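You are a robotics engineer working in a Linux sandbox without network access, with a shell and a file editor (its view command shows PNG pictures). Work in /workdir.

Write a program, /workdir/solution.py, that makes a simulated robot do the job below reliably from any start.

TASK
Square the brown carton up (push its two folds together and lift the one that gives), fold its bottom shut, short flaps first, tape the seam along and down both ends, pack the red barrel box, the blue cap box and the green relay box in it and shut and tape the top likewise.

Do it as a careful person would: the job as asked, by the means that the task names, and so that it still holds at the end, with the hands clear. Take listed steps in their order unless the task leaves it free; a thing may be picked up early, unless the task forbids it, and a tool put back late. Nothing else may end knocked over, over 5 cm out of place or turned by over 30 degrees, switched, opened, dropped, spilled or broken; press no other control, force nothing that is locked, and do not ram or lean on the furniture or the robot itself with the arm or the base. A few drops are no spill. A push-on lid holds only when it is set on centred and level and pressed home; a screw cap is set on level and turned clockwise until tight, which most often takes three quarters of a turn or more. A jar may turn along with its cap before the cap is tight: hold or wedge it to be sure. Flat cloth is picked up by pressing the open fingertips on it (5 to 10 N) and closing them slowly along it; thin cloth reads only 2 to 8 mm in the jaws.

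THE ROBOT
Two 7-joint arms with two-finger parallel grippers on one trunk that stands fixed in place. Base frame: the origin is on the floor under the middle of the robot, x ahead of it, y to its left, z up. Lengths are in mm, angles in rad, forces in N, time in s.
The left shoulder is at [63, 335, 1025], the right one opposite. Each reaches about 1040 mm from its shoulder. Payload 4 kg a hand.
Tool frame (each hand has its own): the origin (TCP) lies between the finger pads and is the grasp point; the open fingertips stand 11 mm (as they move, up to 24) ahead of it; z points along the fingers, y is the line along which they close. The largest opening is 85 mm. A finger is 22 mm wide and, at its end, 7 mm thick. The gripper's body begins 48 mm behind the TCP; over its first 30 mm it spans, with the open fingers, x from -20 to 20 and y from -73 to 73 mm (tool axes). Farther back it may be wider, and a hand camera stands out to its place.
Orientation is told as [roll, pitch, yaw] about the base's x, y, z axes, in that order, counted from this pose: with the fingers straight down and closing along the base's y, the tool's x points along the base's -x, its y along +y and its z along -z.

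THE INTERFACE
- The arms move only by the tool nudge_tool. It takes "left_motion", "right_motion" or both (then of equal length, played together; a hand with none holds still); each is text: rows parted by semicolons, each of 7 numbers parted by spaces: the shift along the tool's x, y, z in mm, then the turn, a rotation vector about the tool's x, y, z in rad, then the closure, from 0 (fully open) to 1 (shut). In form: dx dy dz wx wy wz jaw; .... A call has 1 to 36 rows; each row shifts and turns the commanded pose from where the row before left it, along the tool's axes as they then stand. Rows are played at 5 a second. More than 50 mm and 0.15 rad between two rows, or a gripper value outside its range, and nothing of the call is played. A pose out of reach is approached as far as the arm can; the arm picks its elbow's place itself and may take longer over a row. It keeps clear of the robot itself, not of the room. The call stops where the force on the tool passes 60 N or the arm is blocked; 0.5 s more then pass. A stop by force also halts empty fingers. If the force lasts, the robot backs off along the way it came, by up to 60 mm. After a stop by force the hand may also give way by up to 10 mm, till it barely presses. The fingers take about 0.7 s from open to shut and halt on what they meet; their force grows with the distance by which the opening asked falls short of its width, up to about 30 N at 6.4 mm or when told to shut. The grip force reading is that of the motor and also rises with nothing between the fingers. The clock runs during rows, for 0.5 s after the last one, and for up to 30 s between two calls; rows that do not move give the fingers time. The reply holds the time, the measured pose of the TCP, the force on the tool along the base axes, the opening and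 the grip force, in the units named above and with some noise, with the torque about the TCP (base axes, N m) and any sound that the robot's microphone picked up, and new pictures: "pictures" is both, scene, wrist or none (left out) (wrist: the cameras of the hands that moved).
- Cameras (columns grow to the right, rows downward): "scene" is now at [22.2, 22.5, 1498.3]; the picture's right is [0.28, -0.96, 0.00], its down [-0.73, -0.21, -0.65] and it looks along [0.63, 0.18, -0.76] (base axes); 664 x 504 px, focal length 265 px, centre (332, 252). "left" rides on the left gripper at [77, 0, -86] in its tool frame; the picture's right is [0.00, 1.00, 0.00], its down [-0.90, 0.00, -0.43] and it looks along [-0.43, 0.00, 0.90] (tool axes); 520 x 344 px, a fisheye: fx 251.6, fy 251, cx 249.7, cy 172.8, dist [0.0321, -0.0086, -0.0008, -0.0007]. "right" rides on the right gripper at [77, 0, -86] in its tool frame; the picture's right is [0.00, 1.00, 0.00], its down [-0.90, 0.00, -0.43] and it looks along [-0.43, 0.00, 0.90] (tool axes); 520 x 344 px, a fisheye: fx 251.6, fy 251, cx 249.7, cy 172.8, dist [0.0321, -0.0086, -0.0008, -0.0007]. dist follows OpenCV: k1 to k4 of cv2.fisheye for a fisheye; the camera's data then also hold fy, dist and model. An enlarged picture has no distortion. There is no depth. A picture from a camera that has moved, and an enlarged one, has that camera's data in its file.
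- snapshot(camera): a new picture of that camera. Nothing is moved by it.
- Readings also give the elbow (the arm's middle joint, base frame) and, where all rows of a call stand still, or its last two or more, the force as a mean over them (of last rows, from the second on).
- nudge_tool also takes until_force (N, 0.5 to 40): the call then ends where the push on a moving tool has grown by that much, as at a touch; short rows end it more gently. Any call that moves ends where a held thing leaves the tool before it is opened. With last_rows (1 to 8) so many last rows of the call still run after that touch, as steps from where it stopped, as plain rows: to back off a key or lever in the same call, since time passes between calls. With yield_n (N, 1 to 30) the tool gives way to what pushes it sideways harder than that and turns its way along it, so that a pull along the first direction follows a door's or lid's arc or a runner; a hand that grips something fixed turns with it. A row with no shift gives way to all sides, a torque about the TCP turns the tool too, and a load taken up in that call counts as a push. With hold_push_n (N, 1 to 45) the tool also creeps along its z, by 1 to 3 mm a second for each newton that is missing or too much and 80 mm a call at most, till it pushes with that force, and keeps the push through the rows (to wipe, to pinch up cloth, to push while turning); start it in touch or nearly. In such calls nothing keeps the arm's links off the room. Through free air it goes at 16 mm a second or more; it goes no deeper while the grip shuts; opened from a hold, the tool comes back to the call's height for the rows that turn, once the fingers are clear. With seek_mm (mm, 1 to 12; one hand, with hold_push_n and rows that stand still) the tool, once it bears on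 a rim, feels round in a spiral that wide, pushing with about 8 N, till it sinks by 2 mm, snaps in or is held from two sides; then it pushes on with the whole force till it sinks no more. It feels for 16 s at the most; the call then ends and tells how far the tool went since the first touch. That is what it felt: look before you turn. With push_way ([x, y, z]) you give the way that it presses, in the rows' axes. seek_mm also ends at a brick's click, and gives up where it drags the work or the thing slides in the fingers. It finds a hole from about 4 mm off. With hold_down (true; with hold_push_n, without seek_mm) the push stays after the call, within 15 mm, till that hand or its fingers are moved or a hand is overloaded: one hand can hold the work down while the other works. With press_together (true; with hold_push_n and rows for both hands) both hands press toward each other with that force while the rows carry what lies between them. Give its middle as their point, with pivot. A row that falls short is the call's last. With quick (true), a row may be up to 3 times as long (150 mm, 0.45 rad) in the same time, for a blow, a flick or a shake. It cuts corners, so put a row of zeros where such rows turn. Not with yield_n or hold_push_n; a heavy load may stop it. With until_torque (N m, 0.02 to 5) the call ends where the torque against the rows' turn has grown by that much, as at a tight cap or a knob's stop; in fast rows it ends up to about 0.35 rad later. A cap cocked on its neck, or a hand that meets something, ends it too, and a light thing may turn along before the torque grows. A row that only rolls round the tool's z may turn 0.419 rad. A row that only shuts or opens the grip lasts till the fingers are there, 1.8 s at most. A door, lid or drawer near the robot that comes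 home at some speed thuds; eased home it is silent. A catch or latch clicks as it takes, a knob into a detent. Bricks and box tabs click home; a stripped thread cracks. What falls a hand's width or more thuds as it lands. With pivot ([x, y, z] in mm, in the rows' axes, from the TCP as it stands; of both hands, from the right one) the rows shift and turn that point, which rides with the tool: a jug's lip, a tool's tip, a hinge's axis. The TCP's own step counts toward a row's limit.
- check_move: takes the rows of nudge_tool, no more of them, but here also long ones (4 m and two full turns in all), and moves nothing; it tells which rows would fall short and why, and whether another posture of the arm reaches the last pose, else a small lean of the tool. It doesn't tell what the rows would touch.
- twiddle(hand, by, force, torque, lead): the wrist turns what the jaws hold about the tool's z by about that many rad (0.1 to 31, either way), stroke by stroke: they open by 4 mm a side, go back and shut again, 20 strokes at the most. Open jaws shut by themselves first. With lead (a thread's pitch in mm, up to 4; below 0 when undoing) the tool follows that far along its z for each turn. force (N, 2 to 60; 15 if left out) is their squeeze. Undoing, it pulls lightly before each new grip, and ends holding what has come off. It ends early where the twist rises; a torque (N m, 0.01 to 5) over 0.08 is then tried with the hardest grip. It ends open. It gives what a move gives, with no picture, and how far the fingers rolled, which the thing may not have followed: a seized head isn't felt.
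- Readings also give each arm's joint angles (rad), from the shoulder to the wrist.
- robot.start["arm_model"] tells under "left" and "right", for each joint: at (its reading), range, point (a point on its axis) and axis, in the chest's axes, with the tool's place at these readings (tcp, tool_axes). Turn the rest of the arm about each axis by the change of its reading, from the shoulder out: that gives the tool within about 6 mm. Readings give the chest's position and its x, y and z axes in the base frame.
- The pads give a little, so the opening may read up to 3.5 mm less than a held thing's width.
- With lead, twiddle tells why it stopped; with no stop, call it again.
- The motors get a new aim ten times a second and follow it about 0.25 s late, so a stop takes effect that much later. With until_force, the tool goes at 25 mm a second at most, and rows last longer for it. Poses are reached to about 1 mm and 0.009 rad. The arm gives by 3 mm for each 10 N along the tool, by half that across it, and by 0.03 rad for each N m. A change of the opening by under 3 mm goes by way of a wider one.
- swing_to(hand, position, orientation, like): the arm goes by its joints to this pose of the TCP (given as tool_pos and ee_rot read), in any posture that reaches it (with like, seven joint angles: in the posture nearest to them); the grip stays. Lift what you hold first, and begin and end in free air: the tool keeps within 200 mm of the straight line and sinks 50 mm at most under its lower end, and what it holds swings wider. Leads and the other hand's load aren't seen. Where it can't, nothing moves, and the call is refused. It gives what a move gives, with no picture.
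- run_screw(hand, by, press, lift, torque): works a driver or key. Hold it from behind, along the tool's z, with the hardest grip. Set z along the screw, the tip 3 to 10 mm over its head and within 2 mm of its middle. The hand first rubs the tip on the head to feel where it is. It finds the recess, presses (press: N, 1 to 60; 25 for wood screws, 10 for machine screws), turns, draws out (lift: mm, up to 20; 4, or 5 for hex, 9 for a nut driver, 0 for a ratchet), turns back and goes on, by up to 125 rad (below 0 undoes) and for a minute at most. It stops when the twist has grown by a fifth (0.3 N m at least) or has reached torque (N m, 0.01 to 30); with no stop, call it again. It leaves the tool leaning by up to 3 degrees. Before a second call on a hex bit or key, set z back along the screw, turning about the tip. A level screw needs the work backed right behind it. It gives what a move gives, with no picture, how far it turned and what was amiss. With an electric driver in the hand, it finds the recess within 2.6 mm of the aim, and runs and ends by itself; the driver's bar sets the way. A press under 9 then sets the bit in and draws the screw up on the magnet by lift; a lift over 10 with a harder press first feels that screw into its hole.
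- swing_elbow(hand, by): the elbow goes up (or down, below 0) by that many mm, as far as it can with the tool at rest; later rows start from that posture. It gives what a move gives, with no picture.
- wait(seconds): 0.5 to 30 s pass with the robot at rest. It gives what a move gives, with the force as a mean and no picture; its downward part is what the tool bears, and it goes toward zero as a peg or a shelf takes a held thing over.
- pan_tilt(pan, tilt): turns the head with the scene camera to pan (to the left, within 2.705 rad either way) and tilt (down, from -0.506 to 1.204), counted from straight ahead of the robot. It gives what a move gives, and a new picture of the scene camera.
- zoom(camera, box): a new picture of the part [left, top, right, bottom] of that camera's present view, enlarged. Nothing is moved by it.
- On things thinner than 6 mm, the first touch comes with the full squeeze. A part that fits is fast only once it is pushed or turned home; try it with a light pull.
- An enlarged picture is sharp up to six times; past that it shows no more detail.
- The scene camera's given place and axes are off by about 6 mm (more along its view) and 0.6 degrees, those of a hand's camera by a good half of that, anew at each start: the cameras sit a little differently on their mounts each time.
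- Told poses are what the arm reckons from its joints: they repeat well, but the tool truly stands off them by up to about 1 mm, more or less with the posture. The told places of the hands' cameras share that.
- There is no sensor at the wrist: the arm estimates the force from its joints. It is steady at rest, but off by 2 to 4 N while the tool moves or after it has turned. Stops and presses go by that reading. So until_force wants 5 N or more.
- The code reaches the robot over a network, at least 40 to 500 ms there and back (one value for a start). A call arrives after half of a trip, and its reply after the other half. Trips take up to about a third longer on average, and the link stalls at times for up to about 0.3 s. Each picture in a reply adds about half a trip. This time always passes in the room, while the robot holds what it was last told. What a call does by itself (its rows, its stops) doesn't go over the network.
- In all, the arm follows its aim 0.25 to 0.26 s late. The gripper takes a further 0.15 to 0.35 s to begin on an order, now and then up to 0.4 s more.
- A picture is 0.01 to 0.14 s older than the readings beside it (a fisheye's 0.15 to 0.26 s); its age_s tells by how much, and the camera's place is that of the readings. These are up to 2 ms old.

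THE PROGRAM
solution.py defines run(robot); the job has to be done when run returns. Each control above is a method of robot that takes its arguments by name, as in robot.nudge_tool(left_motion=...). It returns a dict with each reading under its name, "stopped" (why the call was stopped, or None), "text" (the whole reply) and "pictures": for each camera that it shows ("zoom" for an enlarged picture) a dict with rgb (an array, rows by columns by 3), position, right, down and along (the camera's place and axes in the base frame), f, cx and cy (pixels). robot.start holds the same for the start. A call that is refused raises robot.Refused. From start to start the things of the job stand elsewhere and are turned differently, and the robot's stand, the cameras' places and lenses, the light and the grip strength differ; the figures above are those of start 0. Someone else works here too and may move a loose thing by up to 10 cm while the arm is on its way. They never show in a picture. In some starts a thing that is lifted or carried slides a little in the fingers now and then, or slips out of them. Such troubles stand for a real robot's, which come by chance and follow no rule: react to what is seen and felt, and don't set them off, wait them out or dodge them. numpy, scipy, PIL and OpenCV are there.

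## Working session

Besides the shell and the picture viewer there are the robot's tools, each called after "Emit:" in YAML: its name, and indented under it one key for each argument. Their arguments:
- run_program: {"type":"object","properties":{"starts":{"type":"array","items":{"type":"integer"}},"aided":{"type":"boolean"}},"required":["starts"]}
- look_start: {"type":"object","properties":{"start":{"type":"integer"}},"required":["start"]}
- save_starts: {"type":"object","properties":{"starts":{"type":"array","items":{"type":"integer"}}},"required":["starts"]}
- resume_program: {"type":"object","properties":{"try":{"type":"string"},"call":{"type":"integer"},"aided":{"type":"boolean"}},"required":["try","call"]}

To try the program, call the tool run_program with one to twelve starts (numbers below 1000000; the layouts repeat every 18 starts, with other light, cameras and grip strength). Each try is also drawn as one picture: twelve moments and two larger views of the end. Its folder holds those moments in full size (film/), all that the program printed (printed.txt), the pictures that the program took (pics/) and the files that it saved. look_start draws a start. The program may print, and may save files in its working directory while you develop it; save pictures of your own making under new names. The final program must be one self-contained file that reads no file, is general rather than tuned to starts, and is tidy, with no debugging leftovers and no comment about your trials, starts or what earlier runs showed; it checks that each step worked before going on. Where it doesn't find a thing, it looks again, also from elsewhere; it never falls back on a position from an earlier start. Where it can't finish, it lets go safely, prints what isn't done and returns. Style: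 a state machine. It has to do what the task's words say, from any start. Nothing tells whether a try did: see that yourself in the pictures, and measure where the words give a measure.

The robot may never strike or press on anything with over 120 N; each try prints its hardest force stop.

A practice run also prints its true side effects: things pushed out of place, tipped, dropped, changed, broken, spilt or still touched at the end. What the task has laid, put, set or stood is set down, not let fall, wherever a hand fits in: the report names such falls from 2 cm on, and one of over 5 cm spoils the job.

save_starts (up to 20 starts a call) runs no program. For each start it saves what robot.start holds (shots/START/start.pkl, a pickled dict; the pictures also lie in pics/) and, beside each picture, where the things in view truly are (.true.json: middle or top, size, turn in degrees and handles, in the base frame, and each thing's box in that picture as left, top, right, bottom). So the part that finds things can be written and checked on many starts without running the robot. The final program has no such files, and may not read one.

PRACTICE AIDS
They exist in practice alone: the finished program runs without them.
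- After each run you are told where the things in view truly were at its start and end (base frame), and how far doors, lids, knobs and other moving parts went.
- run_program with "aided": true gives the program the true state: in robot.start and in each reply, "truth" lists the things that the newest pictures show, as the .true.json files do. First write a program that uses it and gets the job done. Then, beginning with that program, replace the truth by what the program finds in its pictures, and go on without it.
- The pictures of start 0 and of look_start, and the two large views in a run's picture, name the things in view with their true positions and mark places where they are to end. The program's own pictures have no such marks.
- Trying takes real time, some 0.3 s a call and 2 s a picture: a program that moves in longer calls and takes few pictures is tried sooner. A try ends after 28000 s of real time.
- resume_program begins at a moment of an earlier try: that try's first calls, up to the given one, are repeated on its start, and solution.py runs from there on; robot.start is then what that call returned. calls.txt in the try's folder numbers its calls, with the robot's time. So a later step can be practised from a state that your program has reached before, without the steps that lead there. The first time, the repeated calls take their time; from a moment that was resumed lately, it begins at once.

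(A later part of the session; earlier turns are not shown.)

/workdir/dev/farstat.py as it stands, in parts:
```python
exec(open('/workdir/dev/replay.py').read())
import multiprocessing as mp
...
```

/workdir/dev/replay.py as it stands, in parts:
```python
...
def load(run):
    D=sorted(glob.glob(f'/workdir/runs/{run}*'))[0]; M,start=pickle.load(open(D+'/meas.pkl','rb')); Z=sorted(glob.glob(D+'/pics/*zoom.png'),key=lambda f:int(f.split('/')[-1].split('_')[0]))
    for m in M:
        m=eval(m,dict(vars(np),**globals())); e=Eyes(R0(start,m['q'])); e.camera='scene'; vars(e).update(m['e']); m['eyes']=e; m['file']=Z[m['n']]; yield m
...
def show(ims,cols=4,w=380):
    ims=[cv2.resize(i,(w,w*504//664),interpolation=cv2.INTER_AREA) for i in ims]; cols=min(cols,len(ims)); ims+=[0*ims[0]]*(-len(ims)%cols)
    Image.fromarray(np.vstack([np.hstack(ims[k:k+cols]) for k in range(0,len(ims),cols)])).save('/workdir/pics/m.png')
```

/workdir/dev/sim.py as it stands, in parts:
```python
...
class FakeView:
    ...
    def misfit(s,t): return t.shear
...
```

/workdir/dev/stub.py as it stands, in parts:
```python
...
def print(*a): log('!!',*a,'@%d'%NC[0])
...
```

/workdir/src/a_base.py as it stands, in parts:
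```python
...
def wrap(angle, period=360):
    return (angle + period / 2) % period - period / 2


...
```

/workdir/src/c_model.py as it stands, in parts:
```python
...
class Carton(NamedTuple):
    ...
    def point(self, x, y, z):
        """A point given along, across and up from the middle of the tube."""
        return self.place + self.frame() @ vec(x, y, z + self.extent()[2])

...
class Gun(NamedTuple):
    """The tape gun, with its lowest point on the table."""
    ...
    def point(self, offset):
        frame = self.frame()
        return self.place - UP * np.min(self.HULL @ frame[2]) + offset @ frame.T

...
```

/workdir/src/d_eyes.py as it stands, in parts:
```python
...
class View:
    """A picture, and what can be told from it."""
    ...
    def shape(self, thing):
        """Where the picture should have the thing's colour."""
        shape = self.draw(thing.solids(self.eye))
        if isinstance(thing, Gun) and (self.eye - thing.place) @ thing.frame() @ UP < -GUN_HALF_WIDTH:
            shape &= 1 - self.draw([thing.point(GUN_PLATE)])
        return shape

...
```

```bash
cd /workdir && cat > dev/two.py <<'E'
"""offline access to the two-view gun sightings (twoNN.pkl) of dev runs"""
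exec(open('/workdir/dev/replay.py').read())
def two(f):
    d=pickle.load(open(f,'rb')); V=[]
    for w in d['views']: v=View.__new__(View); vars(v).update(w); v.rgb=np.float32(v.rgb); V.append(v)
    d['V']=V; d['r']=Gun(*d['r']); d['name']=f.split('start')[1].replace('/two',':')[:-4]; return d
def err(d,g):
    t=d['t']; return (999,999) if not t else (np.linalg.norm(g.point(np.zeros(3))-t['centre']),wrap(g.yaw-t['yaw']))
def tile(d,k,g):
    v=d['V'][k]; im=np.uint8(np.clip(v.rgb*215,0,255)); im[v.clear==0]=im[v.clear==0]*.7+(0,0,70)
    cv2.drawContours(im,cv2.findContours(v.shape(g),cv2.RETR_LIST,cv2.CHAIN_APPROX_NONE)[0],-1,(255,0,255),2); cv2.putText(im,d['name'],(5,35),0,1.2,(0,160,0),3); return im
E
cat > /tmp/t.py <<'E'
exec(open('/workdir/dev/two.py').read())
F=sorted(glob.glob('/workdir/runs/102*/two*.pkl')); good=[]; bad=[]; ims=[]
for f in F:
    d=two(f); e=err(d,d['r']); m=[v.misfit(d['r']) for v in d['V']]
    near=d['t'] and np.linalg.norm(d['spot'][:2]-d['t']['centre'][:2])<200
    if e[0]<22 and abs(e[1])<15: good.append((*m,e[0],e[1])[-4:])
    else:
        bad.append('%s%s m%s'%(d['name'],'*'*bool(near),'/'.join('%.2f'%x for x in m)))
        if near and len(ims)<20: ims.append(tile(d,0,d['r']))
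print(len(F),len(good),np.percentile([g for g in good if len(g)==4],[0,50,90,100],axis=0).round(2)); print(', '.join(bad)); show(ims,5,270)
E
python3 /tmp/t.py
```

```text
236 33 [[ 0.11  0.08  1.11 -7.43]
 [ 0.27  0.15  4.23  0.16]
 [ 0.36  0.28  7.34  1.  ]
 [ 0.51  0.52 13.55  2.56]]
2016:01 m0.32, 2016:02 m0.53, 2016:03 m0.21, 2016:04 m0.42, 2016:05 m0.29, 7201:01 m0.43/0.64, 7204:01 m0.31/1.01, 7204:03 m0.50/0.68, 7204:04 m0.53/0.59, 7204:05 m0.29/0.44, 7204:06 m0.49/0.67, 7204:07 m0.20/0.35, 7204:08 m0.31/0.86, 7204:09 m0.41/1.00, 7204:10 m0.30/0.54, 7204:11 m0.62/0.66, 7204:12 m0.34/0.44, 7204:13 m0.14/0.17, 7204:14 m0.48/0.63, 7204:15 m0.15/0.32, 7204:16 m0.35/0.79, 7204:17 m0.13/0.73, 7204:18 m0.33/0.88, 7204:19 m0.14/0.73, 7204:20 m0.31/0.86, 7204:21 m0.17/0.96, 7204:22 m0.34/0.87, 7204:23 m0.28/1.00, 7204:24 m0.32/0.86, 7204:25* m0.38/1.00, 7204:26 m0.26/1.00, 7204:27 m0.34/0.86, 7204:29 m0.37/1.00, 7207:01 m0.11/0.19, 7207:02 m0.23/1.00, 7207:03 m0.56/1.00, 7207:04 m0.75/1.00, 7207:05 m1.00/1.00, 7207:06 m0.55/1.00, 7207:07 m0.45/1.00, 7207:09 m0.24/1.00, 7207:11 m0.34/1.00, 7207:12 m1.00/1.00, 7207:13 m1.00/1.00, 7207:14 m0.37/1.00, 7207:15 m0.49/0.52, 7207:16 m0.41/1.00, 7210:02* m0.50/0.48, 7210:03 m0.34/1.00, 7210:04 m0.38/1.00, 7210:05 m1.00/1.00, 7210:06 m0.29/0.84, 7210:07 m0.37/0.76, 7210:08 m0.42/0.54, 7210:09 m0.40/0.58, 7210:10 m0.45/0.56, 7210:11 m0.45/0.54, 7210:12 m0.25/0.56, 7210:13 m0.21/0.65, 7211:01 m0.23/0.19, 7211:02 m0.40/0.22, 7211:03 m0.38/1.00, 7211:04 m1.00/1.00, 7211:05 m0.72/1.00, 7211:06 m0.45/0.13, 7211:07 m0.54/1.00, 7211:08 m0.13/0.30, 7211:09 m0.17/1.00, 7211:10 m0.78/1.00, 7211:11 m1.00/1.00, 7211:12 m0.39/0.98, 7211:13 m0.56/0.69, 7211:14 m0.25/1.00, 7211:15 m0.45/1.00, 7211:16 m0.70/0.39, 7211:17 m0.33/0.99, 7211:18 m0.43/0.83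, 7211:19 m0.46/0.70, 7211:20 m0.55/1.00, 7211:21 m0.40/1.00, 7211:22 m0.42/0.67, 7211:23 m0.19/1.00, 7211:24 m0.46/0.81, 7211:25 m0.36/1.00, 7211:26 m0.38/0.77, 7211:27 m0.65/0.48, 7211:28 m0.30/1.00, 7211:29 m0.64/0.56, 7211:30 m0.40/1.00, 7211:31 m0.73/0.56, 7211:32 m0.47/0.43, 7211:33 m0.59/0.47, 7211:34 m0.55/0.62, 7211:35* m0.55/0.79, 7211:36 m0.11/1.00, 7211:37* m0.47/0.85, 7211:38 m0.18/1.00, 7211:39* m0.42/0.85, 7211:40 m0.15/1.00, 7211:41* m0.47/0.83, 7211:42 m0.15/1.00, 7214:03 m0.49/0.40, 7214:04 m0.46/0.46, 7214:05 m0.24/1.00, 7214:07 m0.23/1.00, 7214:09 m0.47/0.98, 7214:10 m0.60/1.01, 7214:11 m0.59/0.58, 7214:12 m0.17/1.00, 7214:13 m0.25/1.00, 7214:15 m0.64/0.58, 7214:16* m0.66/0.26, 7214:17 m0.39/0.39, 7214:18 m0.32/0.81, 7214:21 m0.71/0.28, 7214:22 m0.37/0.42, 7214:23 m0.63/0.30, 7214:24 m0.27/0.94, 7214:26 m0.60/0.25, 7214:27 m0.44/0.21, 7214:28 m0.53/0.25, 7214:29 m0.18/0.92, 7214:31 m0.63/0.25, 7214:32 m0.36/0.43, 7214:33 m0.54/0.24, 7214:34 m0.16/0.88, 7214:36 m0.60/0.26, 7214:37 m0.51/0.45, 7214:38 m0.31/0.84, 7214:39 m0.59/0.68, 7214:42 m0.45/0.61, 7214:44 m0.57/0.25, 7214:45 m0.70/0.27, 7214:46 m0.47/0.17, 7214:47 m0.29/0.87, 7214:48 m0.71/0.26, 7214:49 m0.34/1.00, 7214:52 m0.46/0.34, 7214:53 m0.62/0.27, 7214:54 m0.54/0.29, 7214:55 m0.55/0.43, 7214:56 m0.37/0.29, 7215:02 m1.00/1.00, 7215:03 m1.00/1.00, 7215:04 m0.55/1.00, 7215:05 m0.48/1.00, 7215:06 m0.55/1.00, 7215:07 m0.44/0.46, 7215:08 m0.16/0.17, 7215:09 m0.51/0.26, 7215:10 m0.46/0.51, 7215:11 m0.49/0.57, 7215:12 m0.36/0.56, 7215:13 m0.42/1.00, 7215:14 m0.19/1.00, 7215:16 m1.00/1.00, 7215:17 m0.63/0.41, 7215:18 m0.55/0.31, 7215:19 m0.54/0.55, 7215:20 m0.42/1.00, 7215:21 m0.56/0.43, 7215:22 m0.13/0.51, 7215:23 m0.47/0.58, 7215:24 m0.40/1.00, 7215:25 m0.13/0.25, 7215:26 m0.64/0.40, 7215:27 m1.00/1.00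, 7215:28 m0.58/0.43, 7215:29 m0.71/0.44, 7215:30 m0.53/0.54, 7215:31 m0.91/1.00, 7215:32 m0.63/0.40, 7215:33 m0.24/1.00, 7215:34* m0.26/0.41, 7215:35* m0.17/0.32, 7215:36* m0.19/0.25, 7218:01 m1.00/1.00, 7218:03 m0.12/0.13, 7218:04 m0.23/1.00, 7218:05 m0.48/0.87, 7218:06* m0.26/1.00, 7218:08 m0.27/0.10, 7218:09* m0.40/0.53, 7218:10 m0.34/0.62, 7218:12 m0.53/1.00, 7218:13 m0.10/0.18, 7218:14 m0.55/0.56, 7218:15 m0.32/0.86, 7218:16 m0.24/1.00, 7218:17 m0.25/0.37, 7218:18 m1.00/1.00, 7218:19 m0.23/0.73, 7218:21 m0.60/0.41, 7218:22 m0.34/0.47, 7218:24 m0.57/0.56, 7218:25 m0.52/0.48, 7218:26 m0.29/1.00, 7218:27 m0.94/1.00, 7218:28 m0.30/0.80, 7218:29* m0.34/0.20, 7218:30 m1.00/1.00, 7218:31 m0.23/0.59, 7218:32 m0.28/0.58
```

View /workdir/pics/m.png

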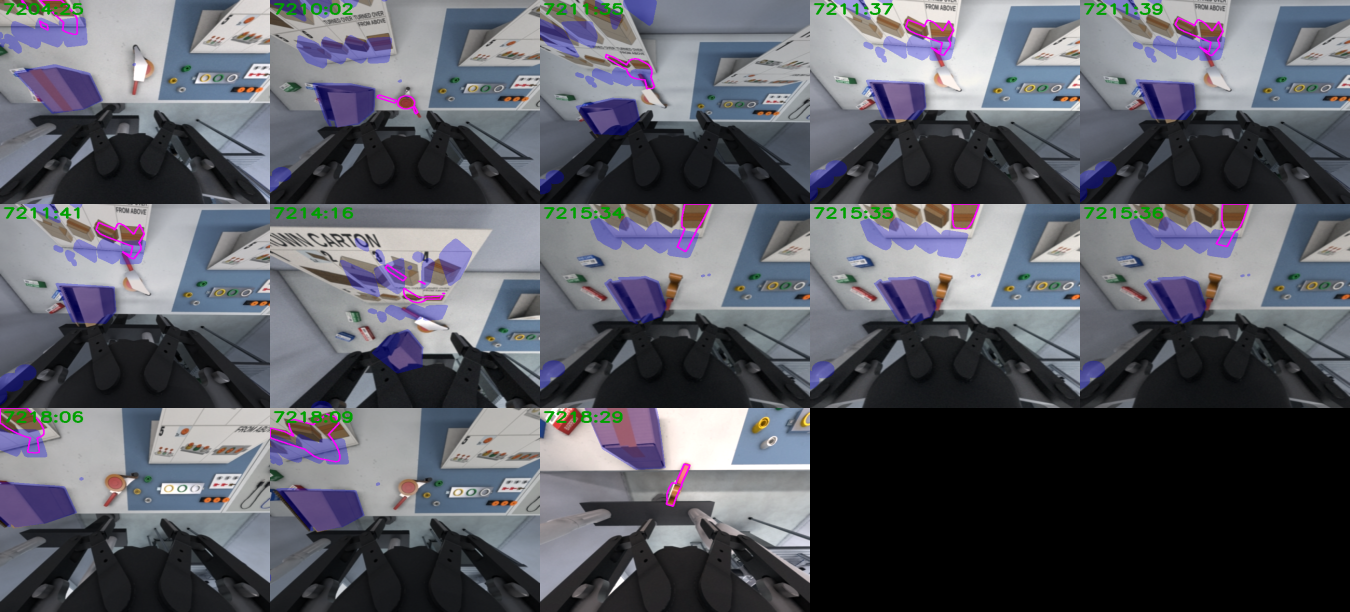

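```bash
cd /workdir && wc -l src/*.py && diff -q solution.py bak/solution100.py; diff -r src bak/src100 | head -400
```

```text
  128 src/a_base.py
  242 src/b_rig.py
  147 src/c_model.py
  391 src/d_eyes.py
  743 src/e_job.py
    5 src/f_run.py
 1656 total
diff -r src/d_eyes.py bak/src100/d_eyes.py
21,24d20
< def nearer_hand(point):
<     return 'left' if point[1] > 80 else 'right'
< 
< 
117,122c113
<     def worth(self, thing):
<         """The evidence for a thing, smoothed, in square millimetres for each pixel."""
<         scale = self.scale(thing.place)
<         return cv2.GaussianBlur(self.evidence(thing), (0, 0), max(1, 1.5 * scale)) / float(scale) ** 2
< 
<     def fit(self, guesses, free=(), other_views=()):
---
>     def fit(self, guesses, free=()):
124c115,116
<         worths = {view: view.worth(guesses[0]) for view in (self, *other_views)}
---
>         scale = self.scale(guesses[0].place)
>         evidence = cv2.GaussianBlur(self.evidence(guesses[0]), (0, 0), max(1, 1.5 * scale))
131c123
<             return -sum(np.vdot(worth, np.float32(view.shape(thing))) for view, worth in worths.items())
---
>             return -np.vdot(evidence, np.float32(self.shape(thing))) / scale ** 2
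143c135
<     def fit_near(self, spot, radius, guesses, free=(), other_views=()):
---
>     def fit_near(self, spot, radius, guesses, free=()):
145,146c137,143
<         def coarse(image):
<             return cv2.resize(np.float32(image), None, fx=.25, fy=.25, interpolation=cv2.INTER_AREA)
---
>         def middle_of(mask):
>             moments = cv2.moments(mask)
>             return self.lift(vec(moments['m10'], moments['m01']) / max(moments['m00'], 1), spot[2])
> 
>         def centred(thing):
>             thing = thing._replace(place=vec(*spot[:2], thing.place[2]))
>             return thing._replace(place=thing.place + middle - middle_of(self.shape(thing)))
148,153d144
<         def shifted(thing):
<             scores = cv2.filter2D(worth, -1, coarse(self.shape(thing)), anchor=anchor, borderType=cv2.BORDER_CONSTANT)
<             first, best = (self.lift(4 * vec(*pixel), spot[2]) for pixel in (anchor, cv2.minMaxLoc(scores)[3]))
<             return thing._replace(place=thing.place + best - first)
< 
<         guesses = [guess._replace(place=vec(*spot[:2], guess.place[2])) for guess in guesses]
155,156c146
<         worth = coarse(np.minimum(self.worth(guesses[0]), 1e3 * self.draw([ring])))
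<         anchor = np.int32(np.clip(self.project(spot) / 4, 0, vec(*worth.shape[::-1]) - 1)).tolist()
---
>         middle = middle_of(self.mask(guesses[0].colour) & self.draw([ring]))
158,159c148
<         turned = [guess._replace(yaw=guess.yaw + angle) for guess in guesses for angle in turns]
<         return self.fit(list(map(shifted, turned)), free, other_views)
---
>         return self.fit([centred(guess._replace(yaw=guess.yaw + angle)) for guess in guesses for angle in turns], free)
206c195
<     def hand_raised(self, hand, point, lean):
---
>     def hand_raised(self, hand):
209c198
<         self.rig.swing(hand, Pose(point, axes(lean * AHEAD - UP, AHEAD), 0))
---
>         self.rig.swing(hand, Pose(vec(430, 200 * SIDE[hand], TABLE + 470), axes(.36 * AHEAD - UP, AHEAD), 0))
283,284c272
<         lookouts += [self.hand_raised(hand, vec(430, 200 * SIDE[hand], TABLE + 470), .36)
<                      for hand in hands if not self.rig.held[hand]]
---
>         lookouts += [self.hand_raised(hand) for hand in hands if not self.rig.held[hand]]
297,323d284
< 
<     def find_gun(self, gun):
<         """Look for the gun where it should be, then wherever its colour shows and behind the carton."""
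<         rests, carton = gun.on_each_side(), self.known[Carton.colour]
<         near = self.search(*rests) if self.dazzled() else self.measure(rests)
<         if near and distance(near, gun) < 30 and abs(near.yaw - gun.yaw) < 30:
<             return near
<         behind = carton.place + carton.frame() @ vec(HALF_LENGTH + 120, 0, 30)
<         for spot in (*self.screened(self.overview(), gun.colour).patches(gun.colour), behind):
<             if fallen := self.look_down_on(spot, rests):
<                 self.known[gun.colour] = fallen
<                 return fallen
<         return self.search(*rests)
< 
<     def look_down_on(self, spot, rests):
<         """The gun near a spot, or None. It may be tilted or partly hidden, so two cameras look at it."""
<         def view():
<             return self.screened(self.zoom(spot[None], 240), Gun.colour)
< 
<         scene = [] if self.dazzled() else [view()]
<         with self.hand_raised(nearer_hand(spot), spot + vec(-70, 0, 310), .1):
<             above = view()
<         gun = above.fit_near(spot, 260, rests, ('roll', 'pitch'), scene)
<         for rest in gun.on_each_side():
<             if abs(wrap(rest.roll - gun.roll)) < 20 and abs(rest.pitch - gun.pitch) < 8:
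<                 gun = above.fit([rest], other_views=scene)
<         return gun if above.misfit(gun) < 1.3 * self.WORST_FIT + self.lenience and on_table(gun.place) else None
diff -r src/e_job.py bak/src100/e_job.py
35c35
<     first, last = gun.point(GUN_ROLLER), vec(np.clip(540, gun.place[0] - 70, gun.place[0]), -265, 0)
---
>     first, last = gun.point(GUN_ROLLER), vec(min(gun.place[0], 540), -265, 0)
211,220d210
<         """Take hold of a thing that lies in full view, unless it is moved while the hand comes near."""
<         self.reach_for(hand, grasp)
<         self.eyes.confirm(thing)
<         self.grip(hand, thing, grasp, widths)
< 
<     def reach_for(self, hand, grasp):
<         self.rig.swing(hand, grasp.moved(200 * UP), swivel=30 * (hand == 'right'))
<         self.rig.go(hand, self.rig.within_reach(hand, grasp.moved(55 * UP)), guard=15)
< 
<     def grip(self, hand, thing, grasp, widths):
222a213,215
>         rig.swing(hand, grasp.moved(200 * UP), swivel=30 * (hand == 'right'))
>         rig.go(hand, rig.within_reach(hand, grasp.moved(55 * UP)), guard=15)
>         self.eyes.confirm(thing)
442,443c435,440
<         """Find the gun, and tell whether it is in its place."""
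<         self.gun = self.eyes.find_gun(self.gun)
---
>         """Find the gun, which may lean on the carton after a fall, and tell whether it is in its place."""
>         gun = self.eyes.find(*self.gun.on_each_side(), free=('roll', 'pitch'))
>         rests = gun.on_each_side()
>         tilted = abs(wrap(gun.roll - rests[0].roll)) > 25 or abs(gun.pitch - rests[0].pitch) > 10
>         gap = min(np.linalg.norm(self.carton.beyond(point)) for point in gun.point(Gun.HULL))
>         self.gun = gun if tilted and gap < 40 else self.eyes.find(*rests)
451,452c448,449
<         gun, goal, neck = self.gun, self.gun_home, self.gun.point(GUN_NECK)
<         if (gun.roll, gun.pitch) in GUN_RESTS and 0 < np.linalg.norm(carton.beyond(neck)) < 80:
---
>         gun, home = self.gun, self.gun_home
>         if (gun.roll, gun.pitch) in GUN_RESTS and 0 < np.linalg.norm(carton.beyond(gun.point(GUN_NECK))) < 80:
454,458c451
<         hand = nearer_hand(neck)
<         if hand == 'left':  # it brings the gun to the middle of the table, where the right hand takes over
<             way = goal.place - gun.place
<             goal = gun._replace(place=gun.place - way * (neck[1] + 20) / way[1])
<         angle = np.clip(wrap(goal.yaw - gun.yaw), -100, 100)
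---
>         angle = np.clip(wrap(home.yaw - gun.yaw), -100, 100)
461c454
<         turning = [gun.on_each_side()[0]._replace(place=goal.place, yaw=gun.yaw + a) for a in np.linspace(0, angle, 7)]
---
>         turning = [gun.on_each_side()[0]._replace(place=home.place, yaw=gun.yaw + a) for a in np.linspace(0, angle, 7)]
465c458
<             return self.rig.leaning(hand, Pose(vec(x, y, max(z, TABLE + 34) + lift), R, .4))
---
>             return self.rig.leaning('right', Pose(vec(x, y, max(z, TABLE + 34) + lift), R, .4))
467,469c460,461
<         self.reach_for(hand, pose(gun, 0))
<         self.grip(hand, gun, pose(gun, 0), GUN_WIDTHS + vec(0, 24 * abs(sind(gun.roll))))
<         self.put(hand, *map(pose, (gun, gun._replace(place=goal.place), *turning)), jaw=.4)
---
>         self.pick('right', gun, pose(gun, 0), GUN_WIDTHS + vec(0, 24 * abs(sind(gun.roll))))
>         self.put('right', *map(pose, (gun, gun._replace(place=home.place), *turning)), jaw=.4)
```

```bash
cd /workdir && cat dev/two.py && cat dev/final.sh && cat dev/build.sh && cat dev/ed.py
```

```text
"""offline access to the two-view gun sightings (twoNN.pkl) of dev runs"""
exec(open('/workdir/dev/replay.py').read())
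def two(f):
    d=pickle.load(open(f,'rb')); V=[]
    for w in d['views']: v=View.__new__(View); vars(v).update(w); v.rgb=np.float32(v.rgb); V.append(v)
    d['V']=V; d['r']=Gun(*d['r']); d['name']=f.split('start')[1].replace('/two',':')[:-4]; return d
def err(d,g):
    t=d['t']; return (999,999) if not t else (np.linalg.norm(g.point(np.zeros(3))-t['centre']),wrap(g.yaw-t['yaw']))
def tile(d,k,g):
    v=d['V'][k]; im=np.uint8(np.clip(v.rgb*215,0,255)); im[v.clear==0]=im[v.clear==0]*.7+(0,0,70)
    cv2.drawContours(im,cv2.findContours(v.shape(g),cv2.RETR_LIST,cv2.CHAIN_APPROX_NONE)[0],-1,(255,0,255),2); cv2.putText(im,d['name'],(5,35),0,1.2,(0,160,0),3); return im
#!/bin/bash
cd /workdir; cat src/a_base.py src/b_rig.py src/c_model.py src/d_eyes.py src/e_job.py src/f_run.py > solution.py
python3 - <<'PY'
import ast,re,collections
s=open('solution.py').read(); t=ast.parse(s); exec(s,{})
w=collections.Counter(re.findall(r'[A-Za-z_]\w*',s)); names=set()
for n in ast.walk(t):
    if isinstance(n,(ast.FunctionDef,ast.ClassDef)): names.add(n.name)
    elif isinstance(n,ast.Name) and isinstance(n.ctx,ast.Store): names.add(n.id)
    elif isinstance(n,ast.Attribute) and isinstance(n.ctx,ast.Store): names.add(n.attr)
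    elif isinstance(n,ast.alias): names.add(n.asname or n.name)
print('unused',[n for n in names if w[n]<2],'longest',max(map(len,s.splitlines())),'lines',s.count('\n'))
for f in ast.walk(t):
    if isinstance(f,ast.FunctionDef):
        st={n.id for n in ast.walk(f) if isinstance(n,ast.Name) and isinstance(n.ctx,ast.Store)}; ld={n.id for n in ast.walk(f) if isinstance(n,ast.Name) and isinstance(n.ctx,ast.Load)}
        if st-ld-{'_'}: print(f.name,st-ld-{'_'})
PY
#!/bin/bash
# build.sh [RUN STATE [nth]] : development build, optionally resuming at a saved state
cd /workdir; cat src/a_base.py src/b_rig.py src/c_model.py src/d_eyes.py src/e_job.py dev/stub.py dev/main.py $EXTRA > solution.py
python3 - "$@" <<'PY'
import sys,glob,pickle
r=None
if len(sys.argv)>2:
    d=sorted(glob.glob('runs/%s*'%sys.argv[1]))[0]; S=[s for s in pickle.load(open(d+'/saved.pkl','rb')) if s[1]==sys.argv[2]][int(sys.argv[3]) if len(sys.argv)>3 else 0]; r=pickle.dumps(S); print(d,'call',S[0])
open('solution.py','a').write('RESUME=%r\n'%r)
PY
def sub(f,a,b,n=1):
    s=open(f).read(); assert a in s,(f,a); open(f,'w').write(s.replace(a,b,n))
A='/workdir/src/a_base.py'; B='/workdir/src/b_rig.py'; M='/workdir/src/c_model.py'; E='/workdir/src/d_eyes.py'; J='/workdir/src/e_job.py'; S='/workdir/dev/stub.py'
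```

```bash
cd /workdir && cat src/d_eyes.py
```

```text
def disc(radius):
    return cv2.getStructuringElement(cv2.MORPH_ELLIPSE, (2 * round(radius) + 1,) * 2)


def outlines_of(mask):
    return cv2.findContours(mask, cv2.RETR_EXTERNAL, cv2.CHAIN_APPROX_SIMPLE)[0]


def bent(vectors, function):
    """The vectors with a function applied to their lengths."""
    lengths = np.linalg.norm(vectors, axis=-1, keepdims=True) + 1e-9
    return vectors * function(lengths) / lengths


def on_table(point):
    return 180 < point[0] < 980 and -570 < point[1] < 620


def nearer_hand(point):
    return 'left' if point[1] > 80 else 'right'


def light_in(picture):
    """The colour in which a picture shows white things, and whether most of it is overexposed."""
    level = picture['rgb'].min(axis=2)
    return np.median(picture['rgb'][level >= np.percentile(level, 85)], axis=0), np.median(level) > 245


class View:
    """A picture, and what can be told from it."""

    # Middle and half width of the hue, and the least saturation.
    COLOURS = {'brown': (32, 18, .2), 'orange and red': (15, 32, .28),
               'red': (0, 16, .35), 'green': (130, 45, .25), 'blue': (222, 25, .45)}
    PALE_COLOURS = {'brown': (44, 28, .02), 'orange and red': (24, 42, .2),
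                    'red': (0, 16, .2), 'green': (140, 45, .15), 'blue': (212, 35, .35)}

    def __init__(self, picture, light, offset):
        white, overexposed = light
        self.rgb = cv2.GaussianBlur(np.float32(picture['rgb'] / white), (0, 0), .8)
        self.colours = self.PALE_COLOURS if overexposed else self.COLOURS
        self.f, self.centre = picture['f'], vec(picture['cx'], picture['cy']) - .5
        self.fisheye = picture.get('model') == 'fisheye'
        self.told = vec(*picture['position']), np.array([picture[k] for k in ('right', 'down', 'along')])
        self.correct(offset)
        self.clear = np.ones(self.rgb.shape[:2], np.uint8)  # where nothing else is in the way

    def correct(self, offset):
        """Shift and turn the camera from its told place."""
        position, R = self.told
        self.eye, self.R = position + offset[:3] @ R, turn(offset[3:], 1) @ R

    def project(self, points):
        local = (points - self.eye) @ self.R.T
        flat = local[..., :2] / np.maximum(local[..., 2:], 50)
        return self.centre + self.f * (bent(flat, np.arctan) if self.fisheye else flat)

    def lift(self, pixel, z):
        """The point at the height z that a pixel shows."""
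        flat = (pixel - self.centre) / self.f
        ray = np.r_[bent(flat, np.tan) if self.fisheye else flat, 1] @ self.R
        return self.eye + ray * (z - self.eye[2]) / min(ray[2], -.05)

    def scale(self, point):
        """Pixels to the millimetre."""
        return self.f / max((point - self.eye) @ self.R[2], 150)

    def colours_at(self, points):
        pixels = np.float32(self.project(points))
        return cv2.remap(self.rgb, pixels[..., 0], pixels[..., 1], cv2.INTER_LINEAR)

    def draw(self, solids):
        canvas = np.zeros_like(self.clear)
        for solid in solids:
            cv2.fillConvexPoly(canvas, cv2.convexHull(np.int32(self.project(solid) * 16)), 1, shift=4)
        return canvas

    def shape(self, thing):
        """Where the picture should have the thing's colour."""
        shape = self.draw(thing.solids(self.eye))
        if isinstance(thing, Gun) and (self.eye - thing.place) @ thing.frame() @ UP < -GUN_HALF_WIDTH:
            shape &= 1 - self.draw([thing.point(GUN_PLATE)])
        return shape

    def mask(self, colour):
        hue, saturation, value = cv2.split(cv2.cvtColor(self.rgb, cv2.COLOR_RGB2HSV))
        middle, half, least = self.colours[colour]
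        return ((np.abs(wrap(hue - middle)) < half) & (saturation > least) & (value > .04)) * self.clear

    def patches(self, colour):
        """Where the largest patches of a colour lie on the table."""
        mask = cv2.morphologyEx(self.mask(colour), cv2.MORPH_CLOSE, disc(3))
        _, _, stats, middles = cv2.connectedComponentsWithStats(mask)
        spots = [self.lift(middles[k], TABLE + 30) for k in 1 + np.argsort(-stats[1:, cv2.CC_STAT_AREA])]
        return list(filter(on_table, spots))[:4]

    def evidence(self, thing):
        """1 where the picture has the thing's colour, -1 where it has not, 0 where it is hidden."""
        mask = cv2.morphologyEx(self.mask(thing.colour), cv2.MORPH_CLOSE, disc(3 * self.scale(thing.place)))
        if isinstance(thing, Carton):
            cv2.drawContours(mask, outlines_of(mask), -1, 1, cv2.FILLED)
        return (2 * np.float32(mask) - 1) * self.clear

    def misfit(self, thing, unseen=1):
        """The share of a thing's outline that does not fit; unseen if it is all hidden."""
        evidence, scale = self.evidence(thing), self.scale(thing.place)
        inside = self.shape(thing)
        around, core = cv2.dilate(inside, disc(10 * scale)) - inside, cv2.erode(inside, disc(15 * scale))
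        if isinstance(thing, Gun):  # its plate may show the colour of the roll
            around &= 1 - self.draw([thing.point(GUN_PLATE)])
        wrong = np.sum(around * (evidence > 0) + (inside - .8 * core) * (evidence < 0))
        doubt = 30 * scale ** 2 + .02 * np.sum(inside * (evidence == 0))
        return (wrong + unseen * doubt) / (np.sum((inside - .8 * core) * self.clear) + doubt)

    def worth(self, thing):
        """The evidence for a thing, smoothed, in square millimetres for each pixel."""
        scale = self.scale(thing.place)
        return cv2.GaussianBlur(self.evidence(thing), (0, 0), max(1, 1.5 * scale)) / float(scale) ** 2

    def fit(self, guesses, free=(), other_views=()):
        """Vary the place, yaw and free fields of the best guesses till an outline covers its colour."""
        worths = {view: view.worth(guesses[0]) for view in (self, *other_views)}

        def varied(thing, steps):
            turned = {name: getattr(thing, name) + step for name, step in zip(('yaw', *free), steps[2:])}
            return thing._replace(place=thing.place + vec(*steps[:2], 0), **turned)

        def loss(thing):
            return -sum(np.vdot(worth, np.float32(view.shape(thing))) for view, worth in worths.items())

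        def refined(thing):
            for size in (12, -3):
                simplex = size * np.eye(len(free) + 4)[:, 1:]
                thing = varied(thing, minimize(
                    lambda steps: loss(varied(thing, steps)) + np.linalg.norm(steps), simplex[0],
                    method='Nelder-Mead', options={'initial_simplex': simplex, 'xatol': .3, 'fatol': 20}).x)
            return thing

        return min(map(refined, sorted(guesses, key=loss)[:6]), key=loss)

    def fit_near(self, spot, radius, guesses, free=(), other_views=()):
        """Fit the guesses, turned any way, to what has their colour within a radius of a spot."""
        def coarse(image):
            return cv2.resize(np.float32(image), None, fx=.25, fy=.25, interpolation=cv2.INTER_AREA)

        def shifted(thing):
            scores = cv2.filter2D(worth, -1, coarse(self.shape(thing)), anchor=anchor, borderType=cv2.BORDER_CONSTANT)
            first, best = (self.lift(4 * vec(*pixel), spot[2]) for pixel in (anchor, cv2.minMaxLoc(scores)[3]))
            return thing._replace(place=thing.place + best - first)

        guesses = [guess._replace(place=vec(*spot[:2], guess.place[2])) for guess in guesses]
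        ring = spot + radius * np.array([(cosd(a), sind(a), 0) for a in range(0, 360, 30)])
        worth = coarse(np.minimum(self.worth(guesses[0]), 1e3 * self.draw([ring])))
        anchor = np.int32(np.clip(self.project(spot) / 4, 0, vec(*worth.shape[::-1]) - 1)).tolist()
        turns = range(-75, 91, 15) if isinstance(guesses[0], Carton) else range(-170, 181, 10)
        turned = [guess._replace(yaw=guess.yaw + angle) for guess in guesses for angle in turns]
        return self.fit(list(map(shifted, turned)), free, other_views)

    def contrast(self, first, last, across):
        """How much the faintest part of a stripe between two points differs from its sides."""
        offsets = np.add.outer((-45, 0, 45), (-12, -8, 8, 12)).reshape(-1, 1) * across
        colours = np.log(self.colours_at(np.linspace(first, last, 24)[:, None] + offsets) + .02)
        sides = colours.reshape(12, 2, 3, 4, 3).mean(axis=(1, 3))
        return np.linalg.norm(vec(-.5, 1, -.5) @ sides, axis=1).min()


class Eyes:
    """Finds things on the table, and checks the work."""

    WORST_FIT = .24
    # The fingers, body and camera of a hand, in the tool's axes.
    HAND = (corners((-15, 15), (-58, 58), (-30, 27)), corners((-26, 26), (-77, 77), (-100, -20)),
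            corners((-62, 62), (-47, 47), (-135, -60)), corners((30, 105), (-40, 40), (-135, -72)))

    def __init__(self, rig):
        self.rig = rig
        self.offset = np.zeros(6)  # of the scene camera on its mount
        self.light = {camera: light_in(picture) for camera, picture in rig.reply['pictures'].items()}
        self.camera = self.picture = None  # the camera in use, and its whole picture
        self.known = {}  # the carton and the gun, by colour
        self.drawings = []
        self.lenience = 0  # grows with each search in vain

    def use(self, camera, reply):
        self.camera, self.picture = camera, reply['pictures'][camera]
        self.light[camera] = light_in(self.picture)

    def dazzled(self):
        """Whether the scene camera is too overexposed to tell where things are."""
        return self.light['scene'][1]

    def turn_head(self, pan):
        self.use('scene', self.rig.call('pan_tilt', pan=pan, tilt=.9))

    @contextlib.contextmanager
    def head_turned(self, pan):
        try:
            yield self.turn_head(pan)
        finally:
            if pan:
                self.turn_head(0)

    @contextlib.contextmanager
    def hand_raised(self, hand, point, lean):
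        """Use the camera of a hand, from high over the table."""
        parked = self.rig.aim[hand]
        self.rig.swing(hand, Pose(point, axes(lean * AHEAD - UP, AHEAD), 0))
        try:
            yield self.use(hand, self.rig.call('snapshot', camera=hand))
        finally:
            self.turn_head(0)
            self.rig.swing(hand, parked)

    def view(self, camera, picture):
        return View(picture, self.light[camera], self.offset * (camera == 'scene'))

    def overview(self):
        return self.view(self.camera, self.picture)

    def enlarged(self, camera, box):
        return self.view(camera, self.rig.call('zoom', camera=camera, box=box)['pictures']['zoom'])

    def zoom(self, points, margin):
        """An enlarged view of these points and so many millimetres around them."""
        whole = self.overview()
        size, pixels = vec(*whole.clear.shape[::-1]), whole.project(points)
        low, high = pixels.min(axis=0), pixels.max(axis=0)
        half = size / 2 * np.clip(max((high - low + 2 * margin * whole.scale(points[0])) / size), 1 / 6, .9)
        middle = np.clip((low + high) / 2, half, size - half)
        return self.enlarged(self.camera, np.r_[middle - half, middle + half].tolist())

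    def from_hand(self, hand):
        return self.enlarged(hand, [20, 5, 480, 339])

    def screened(self, view, colour):
        """The view, less the arms and the known things of other colours."""
        solids = [solid for other in self.known.values() if other.colour != colour
                  for solid in other.solids(view.eye)]
        hidden = cv2.dilate(view.draw(solids + self.drawings), disc(2))
        for hand in set(HANDS) - {self.camera}:
            p, R, joints, _ = self.rig.arms[hand].forward(self.rig.joints(hand))
            hidden |= view.draw([p + part @ R.T for part in self.HAND])
            chain = [joints[1], joints[3], joints[5], p - 150 * R[:, 2]]
            for point in np.vstack(np.linspace(chain[:-1], chain[1:], 12)):
                cv2.circle(hidden, np.int32(view.project(point)).tolist(), round(56 * view.scale(point)), 1, -1)
        view.clear = 1 - hidden
        return view

    def points_of(self, things):
        eye = vec(*self.picture['position'])
        return np.vstack([solid for thing in things for solid in thing.solids(eye)])

    def view_of(self, things):
        return self.screened(self.zoom(self.points_of(things), 35), things[0].colour)

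    def measure(self, guesses, free=()):
        """The thing near the guesses, or None if it is not there."""
        for _ in range(2):
            view = self.view_of(guesses)
            thing = view.fit(guesses, free)
            if distance(thing, guesses[0]) < 20:
                break
            guesses = [thing]
        if view.misfit(thing) > self.WORST_FIT + self.lenience or not on_table(thing.place):
            return None
        if not isinstance(thing, Box):
            self.known[thing.colour] = thing
        return thing

    def examine(self, spot, guesses, free):
        """The thing that lies turned any way near a spot, or None."""
        radius = 1.2 * np.linalg.norm(self.points_of(guesses[:1]) - guesses[0].place, axis=1).max() + 20
        view = self.screened(self.zoom(spot[None], radius), guesses[0].colour)
        thing = view.fit_near(spot, radius, guesses, free)
        return self.measure([thing], free) if view.misfit(thing) < 2 * self.WORST_FIT else None

    def search(self, *guesses, free=()):
        """Look for a thing all over the table: with the head turned several ways, then from each empty hand."""
        hands = HANDS[::-1] if isinstance(guesses[0], Gun) else HANDS
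        lookouts = [self.head_turned(pan) for pan in (0, .45, -.45) if not self.dazzled()]
        lookouts += [self.hand_raised(hand, vec(430, 200 * SIDE[hand], TABLE + 470), .36)
                     for hand in hands if not self.rig.held[hand]]
        for lookout in lookouts:
            with lookout:
                for spot in self.screened(self.overview(), guesses[0].colour).patches(guesses[0].colour):
                    if thing := self.examine(spot, guesses, free):
                        return thing
        self.lenience = min(self.lenience + .04, self.WORST_FIT / 2)
        raise Trouble(f'the {guesses[0].name} is not to be seen')

    def find(self, *guesses, free=()):
        """Look for a thing where it should be, and else all over the table."""
        near = None if self.dazzled() else self.measure(guesses, free)
        return near or self.search(*guesses, free=free)

    def find_gun(self, gun):
        """Look for the gun where it should be, then wherever its colour shows and behind the carton."""
        rests, carton = gun.on_each_side(), self.known[Carton.colour]
        near = self.search(*rests) if self.dazzled() else self.measure(rests)
        if near and distance(near, gun) < 30 and abs(near.yaw - gun.yaw) < 30:
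            return near
        behind = carton.place + carton.frame() @ vec(HALF_LENGTH + 120, 0, 30)
        for spot in (*self.screened(self.overview(), gun.colour).patches(gun.colour), behind):
            if fallen := self.look_down_on(spot, rests):
                self.known[gun.colour] = fallen
                return fallen
        return self.search(*rests)

    def look_down_on(self, spot, rests):
        """The gun near a spot, or None. It may be tilted or partly hidden, so two cameras look at it."""
        def view():
            return self.screened(self.zoom(spot[None], 240), Gun.colour)

        scene = [] if self.dazzled() else [view()]
        with self.hand_raised(nearer_hand(spot), spot + vec(-70, 0, 310), .1):
            above = view()
        gun = above.fit_near(spot, 260, rests, ('roll', 'pitch'), scene)
        for rest in gun.on_each_side():
            if abs(wrap(rest.roll - gun.roll)) < 20 and abs(rest.pitch - gun.pitch) < 8:
                gun = above.fit([rest], other_views=scene)
        return gun if above.misfit(gun) < 1.3 * self.WORST_FIT + self.lenience and on_table(gun.place) else None

    def confirm(self, thing):
        """Make sure that nobody has moved a thing while the hands came near."""
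        if self.dazzled():
            return
        view = self.view_of([thing])
        seen, misfit = view.fit([thing]), view.misfit(thing, unseen=0)
        shifted = distance(seen, thing) > 6 or abs(seen.yaw - thing.yaw) > 6
        if misfit > 1.5 * self.WORST_FIT or shifted and misfit > view.misfit(seen, unseen=0) + .02:
            raise Trouble(f'the {thing.name} has moved')

    def by_tape(self, turned, unturned):
        """Of two stances of the carton with like outlines, the one that has tape on its seam."""
        view = self.view_of([turned, unturned])
        turned, unturned = view.fit([turned]), view.fit([unturned])
        stayed = view.contrast(*unturned.seam()) > view.contrast(*turned.seam()) + TAPE_CONTRAST
        return unturned if stayed else turned

    def note_drawings(self):
        """Remember the brown drawings on the leaflet, not to take them for the carton."""
        view = self.screened(self.zoom(corners((650, 950), (-400, 300), (TABLE, TABLE + 150)), 0), None)
        mask = cv2.dilate(view.mask('brown'), disc(2))
        patches = [np.array([view.lift(pixel, TABLE + 80) for pixel in cv2.convexHull(outline)[:, 0]])
                   for outline in outlines_of(mask)]
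        self.drawings = [patch for patch in patches if patch[:, 0].min() > 600]

    def table_edge(self):
        """How far ahead the table begins: the sharpest step from dark to bright."""
        xs = np.arange(200., 600.)
        grid = corners(xs, np.arange(-400, 401, 10), (TABLE,)).reshape(len(xs), -1, 3)
        level = np.log(self.overview().colours_at(grid).mean(axis=2) + .05)
        return xs[4 + np.argmax(np.median(level[8:] - level[:-8], axis=1))]

    def sight_tips(self, hand):
        """A view of the shut fingertips against the carton, their place and their pixel."""
        pose = self.rig.measured(hand)
        tip = pose.p + reach_of_tips(SHUT) * pose.R[:, 2]
        view = self.zoom(tip[None], 60)
        pixel, scale = view.project(tip), view.scale(tip)
        fingers = corners((-10.5, 10.5), (-6, 6), (-40, -1)), corners((-7, 7), (-12.5, 12.5), (-60, -5))
        low, high = np.int32(pixel - vec(22, 16) * scale), np.int32(pixel + vec(22, 16) * scale)
        pattern = view.draw([tip + part @ pose.R.T for part in fingers])[low[1]:high[1], low[0]:high[0]]
        warmth = view.rgb[..., 0] - view.rgb[..., 2]
        grey = np.uint8(warmth < .25 * np.percentile(warmth, 80))
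        error, _, found, _ = cv2.minMaxLoc(cv2.matchTemplate(grey, pattern, cv2.TM_SQDIFF))
        if error < .14 * pattern.size and np.linalg.norm(found - low) < 45 * scale:
            return view, tip, pixel + found - low
        return None

    def calibrate(self, sightings):
        """Find how the scene camera sits on its mount from where it shows the fingertips."""
        if len(sightings) < 4 and not self.dazzled():
            raise Trouble('the fingertips are not to be seen')

        def residuals(offset):
            errors = [offset / (6, 6, 9, .6, .6, .6)]
            for view, tip, pixel in sightings:
                view.correct(offset)
                errors.append((view.project(tip) - pixel) / view.scale(tip) / .7)
            return np.concatenate(errors)

        self.offset = least_squares(residuals, self.offset, loss='soft_l1', f_scale=2).x

    def hub(self):
        """Where the right hand's camera shows the red hub of the gun that it holds."""
        mask = cv2.morphologyEx(self.from_hand('right').mask('red'), cv2.MORPH_OPEN, disc(4))
        largest = [cv2.convexHull(outline) for outline in sorted(outlines_of(mask), key=cv2.contourArea)[-1:]]
        return cv2.drawContours(np.zeros_like(mask), largest, -1, 1, cv2.FILLED)
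```

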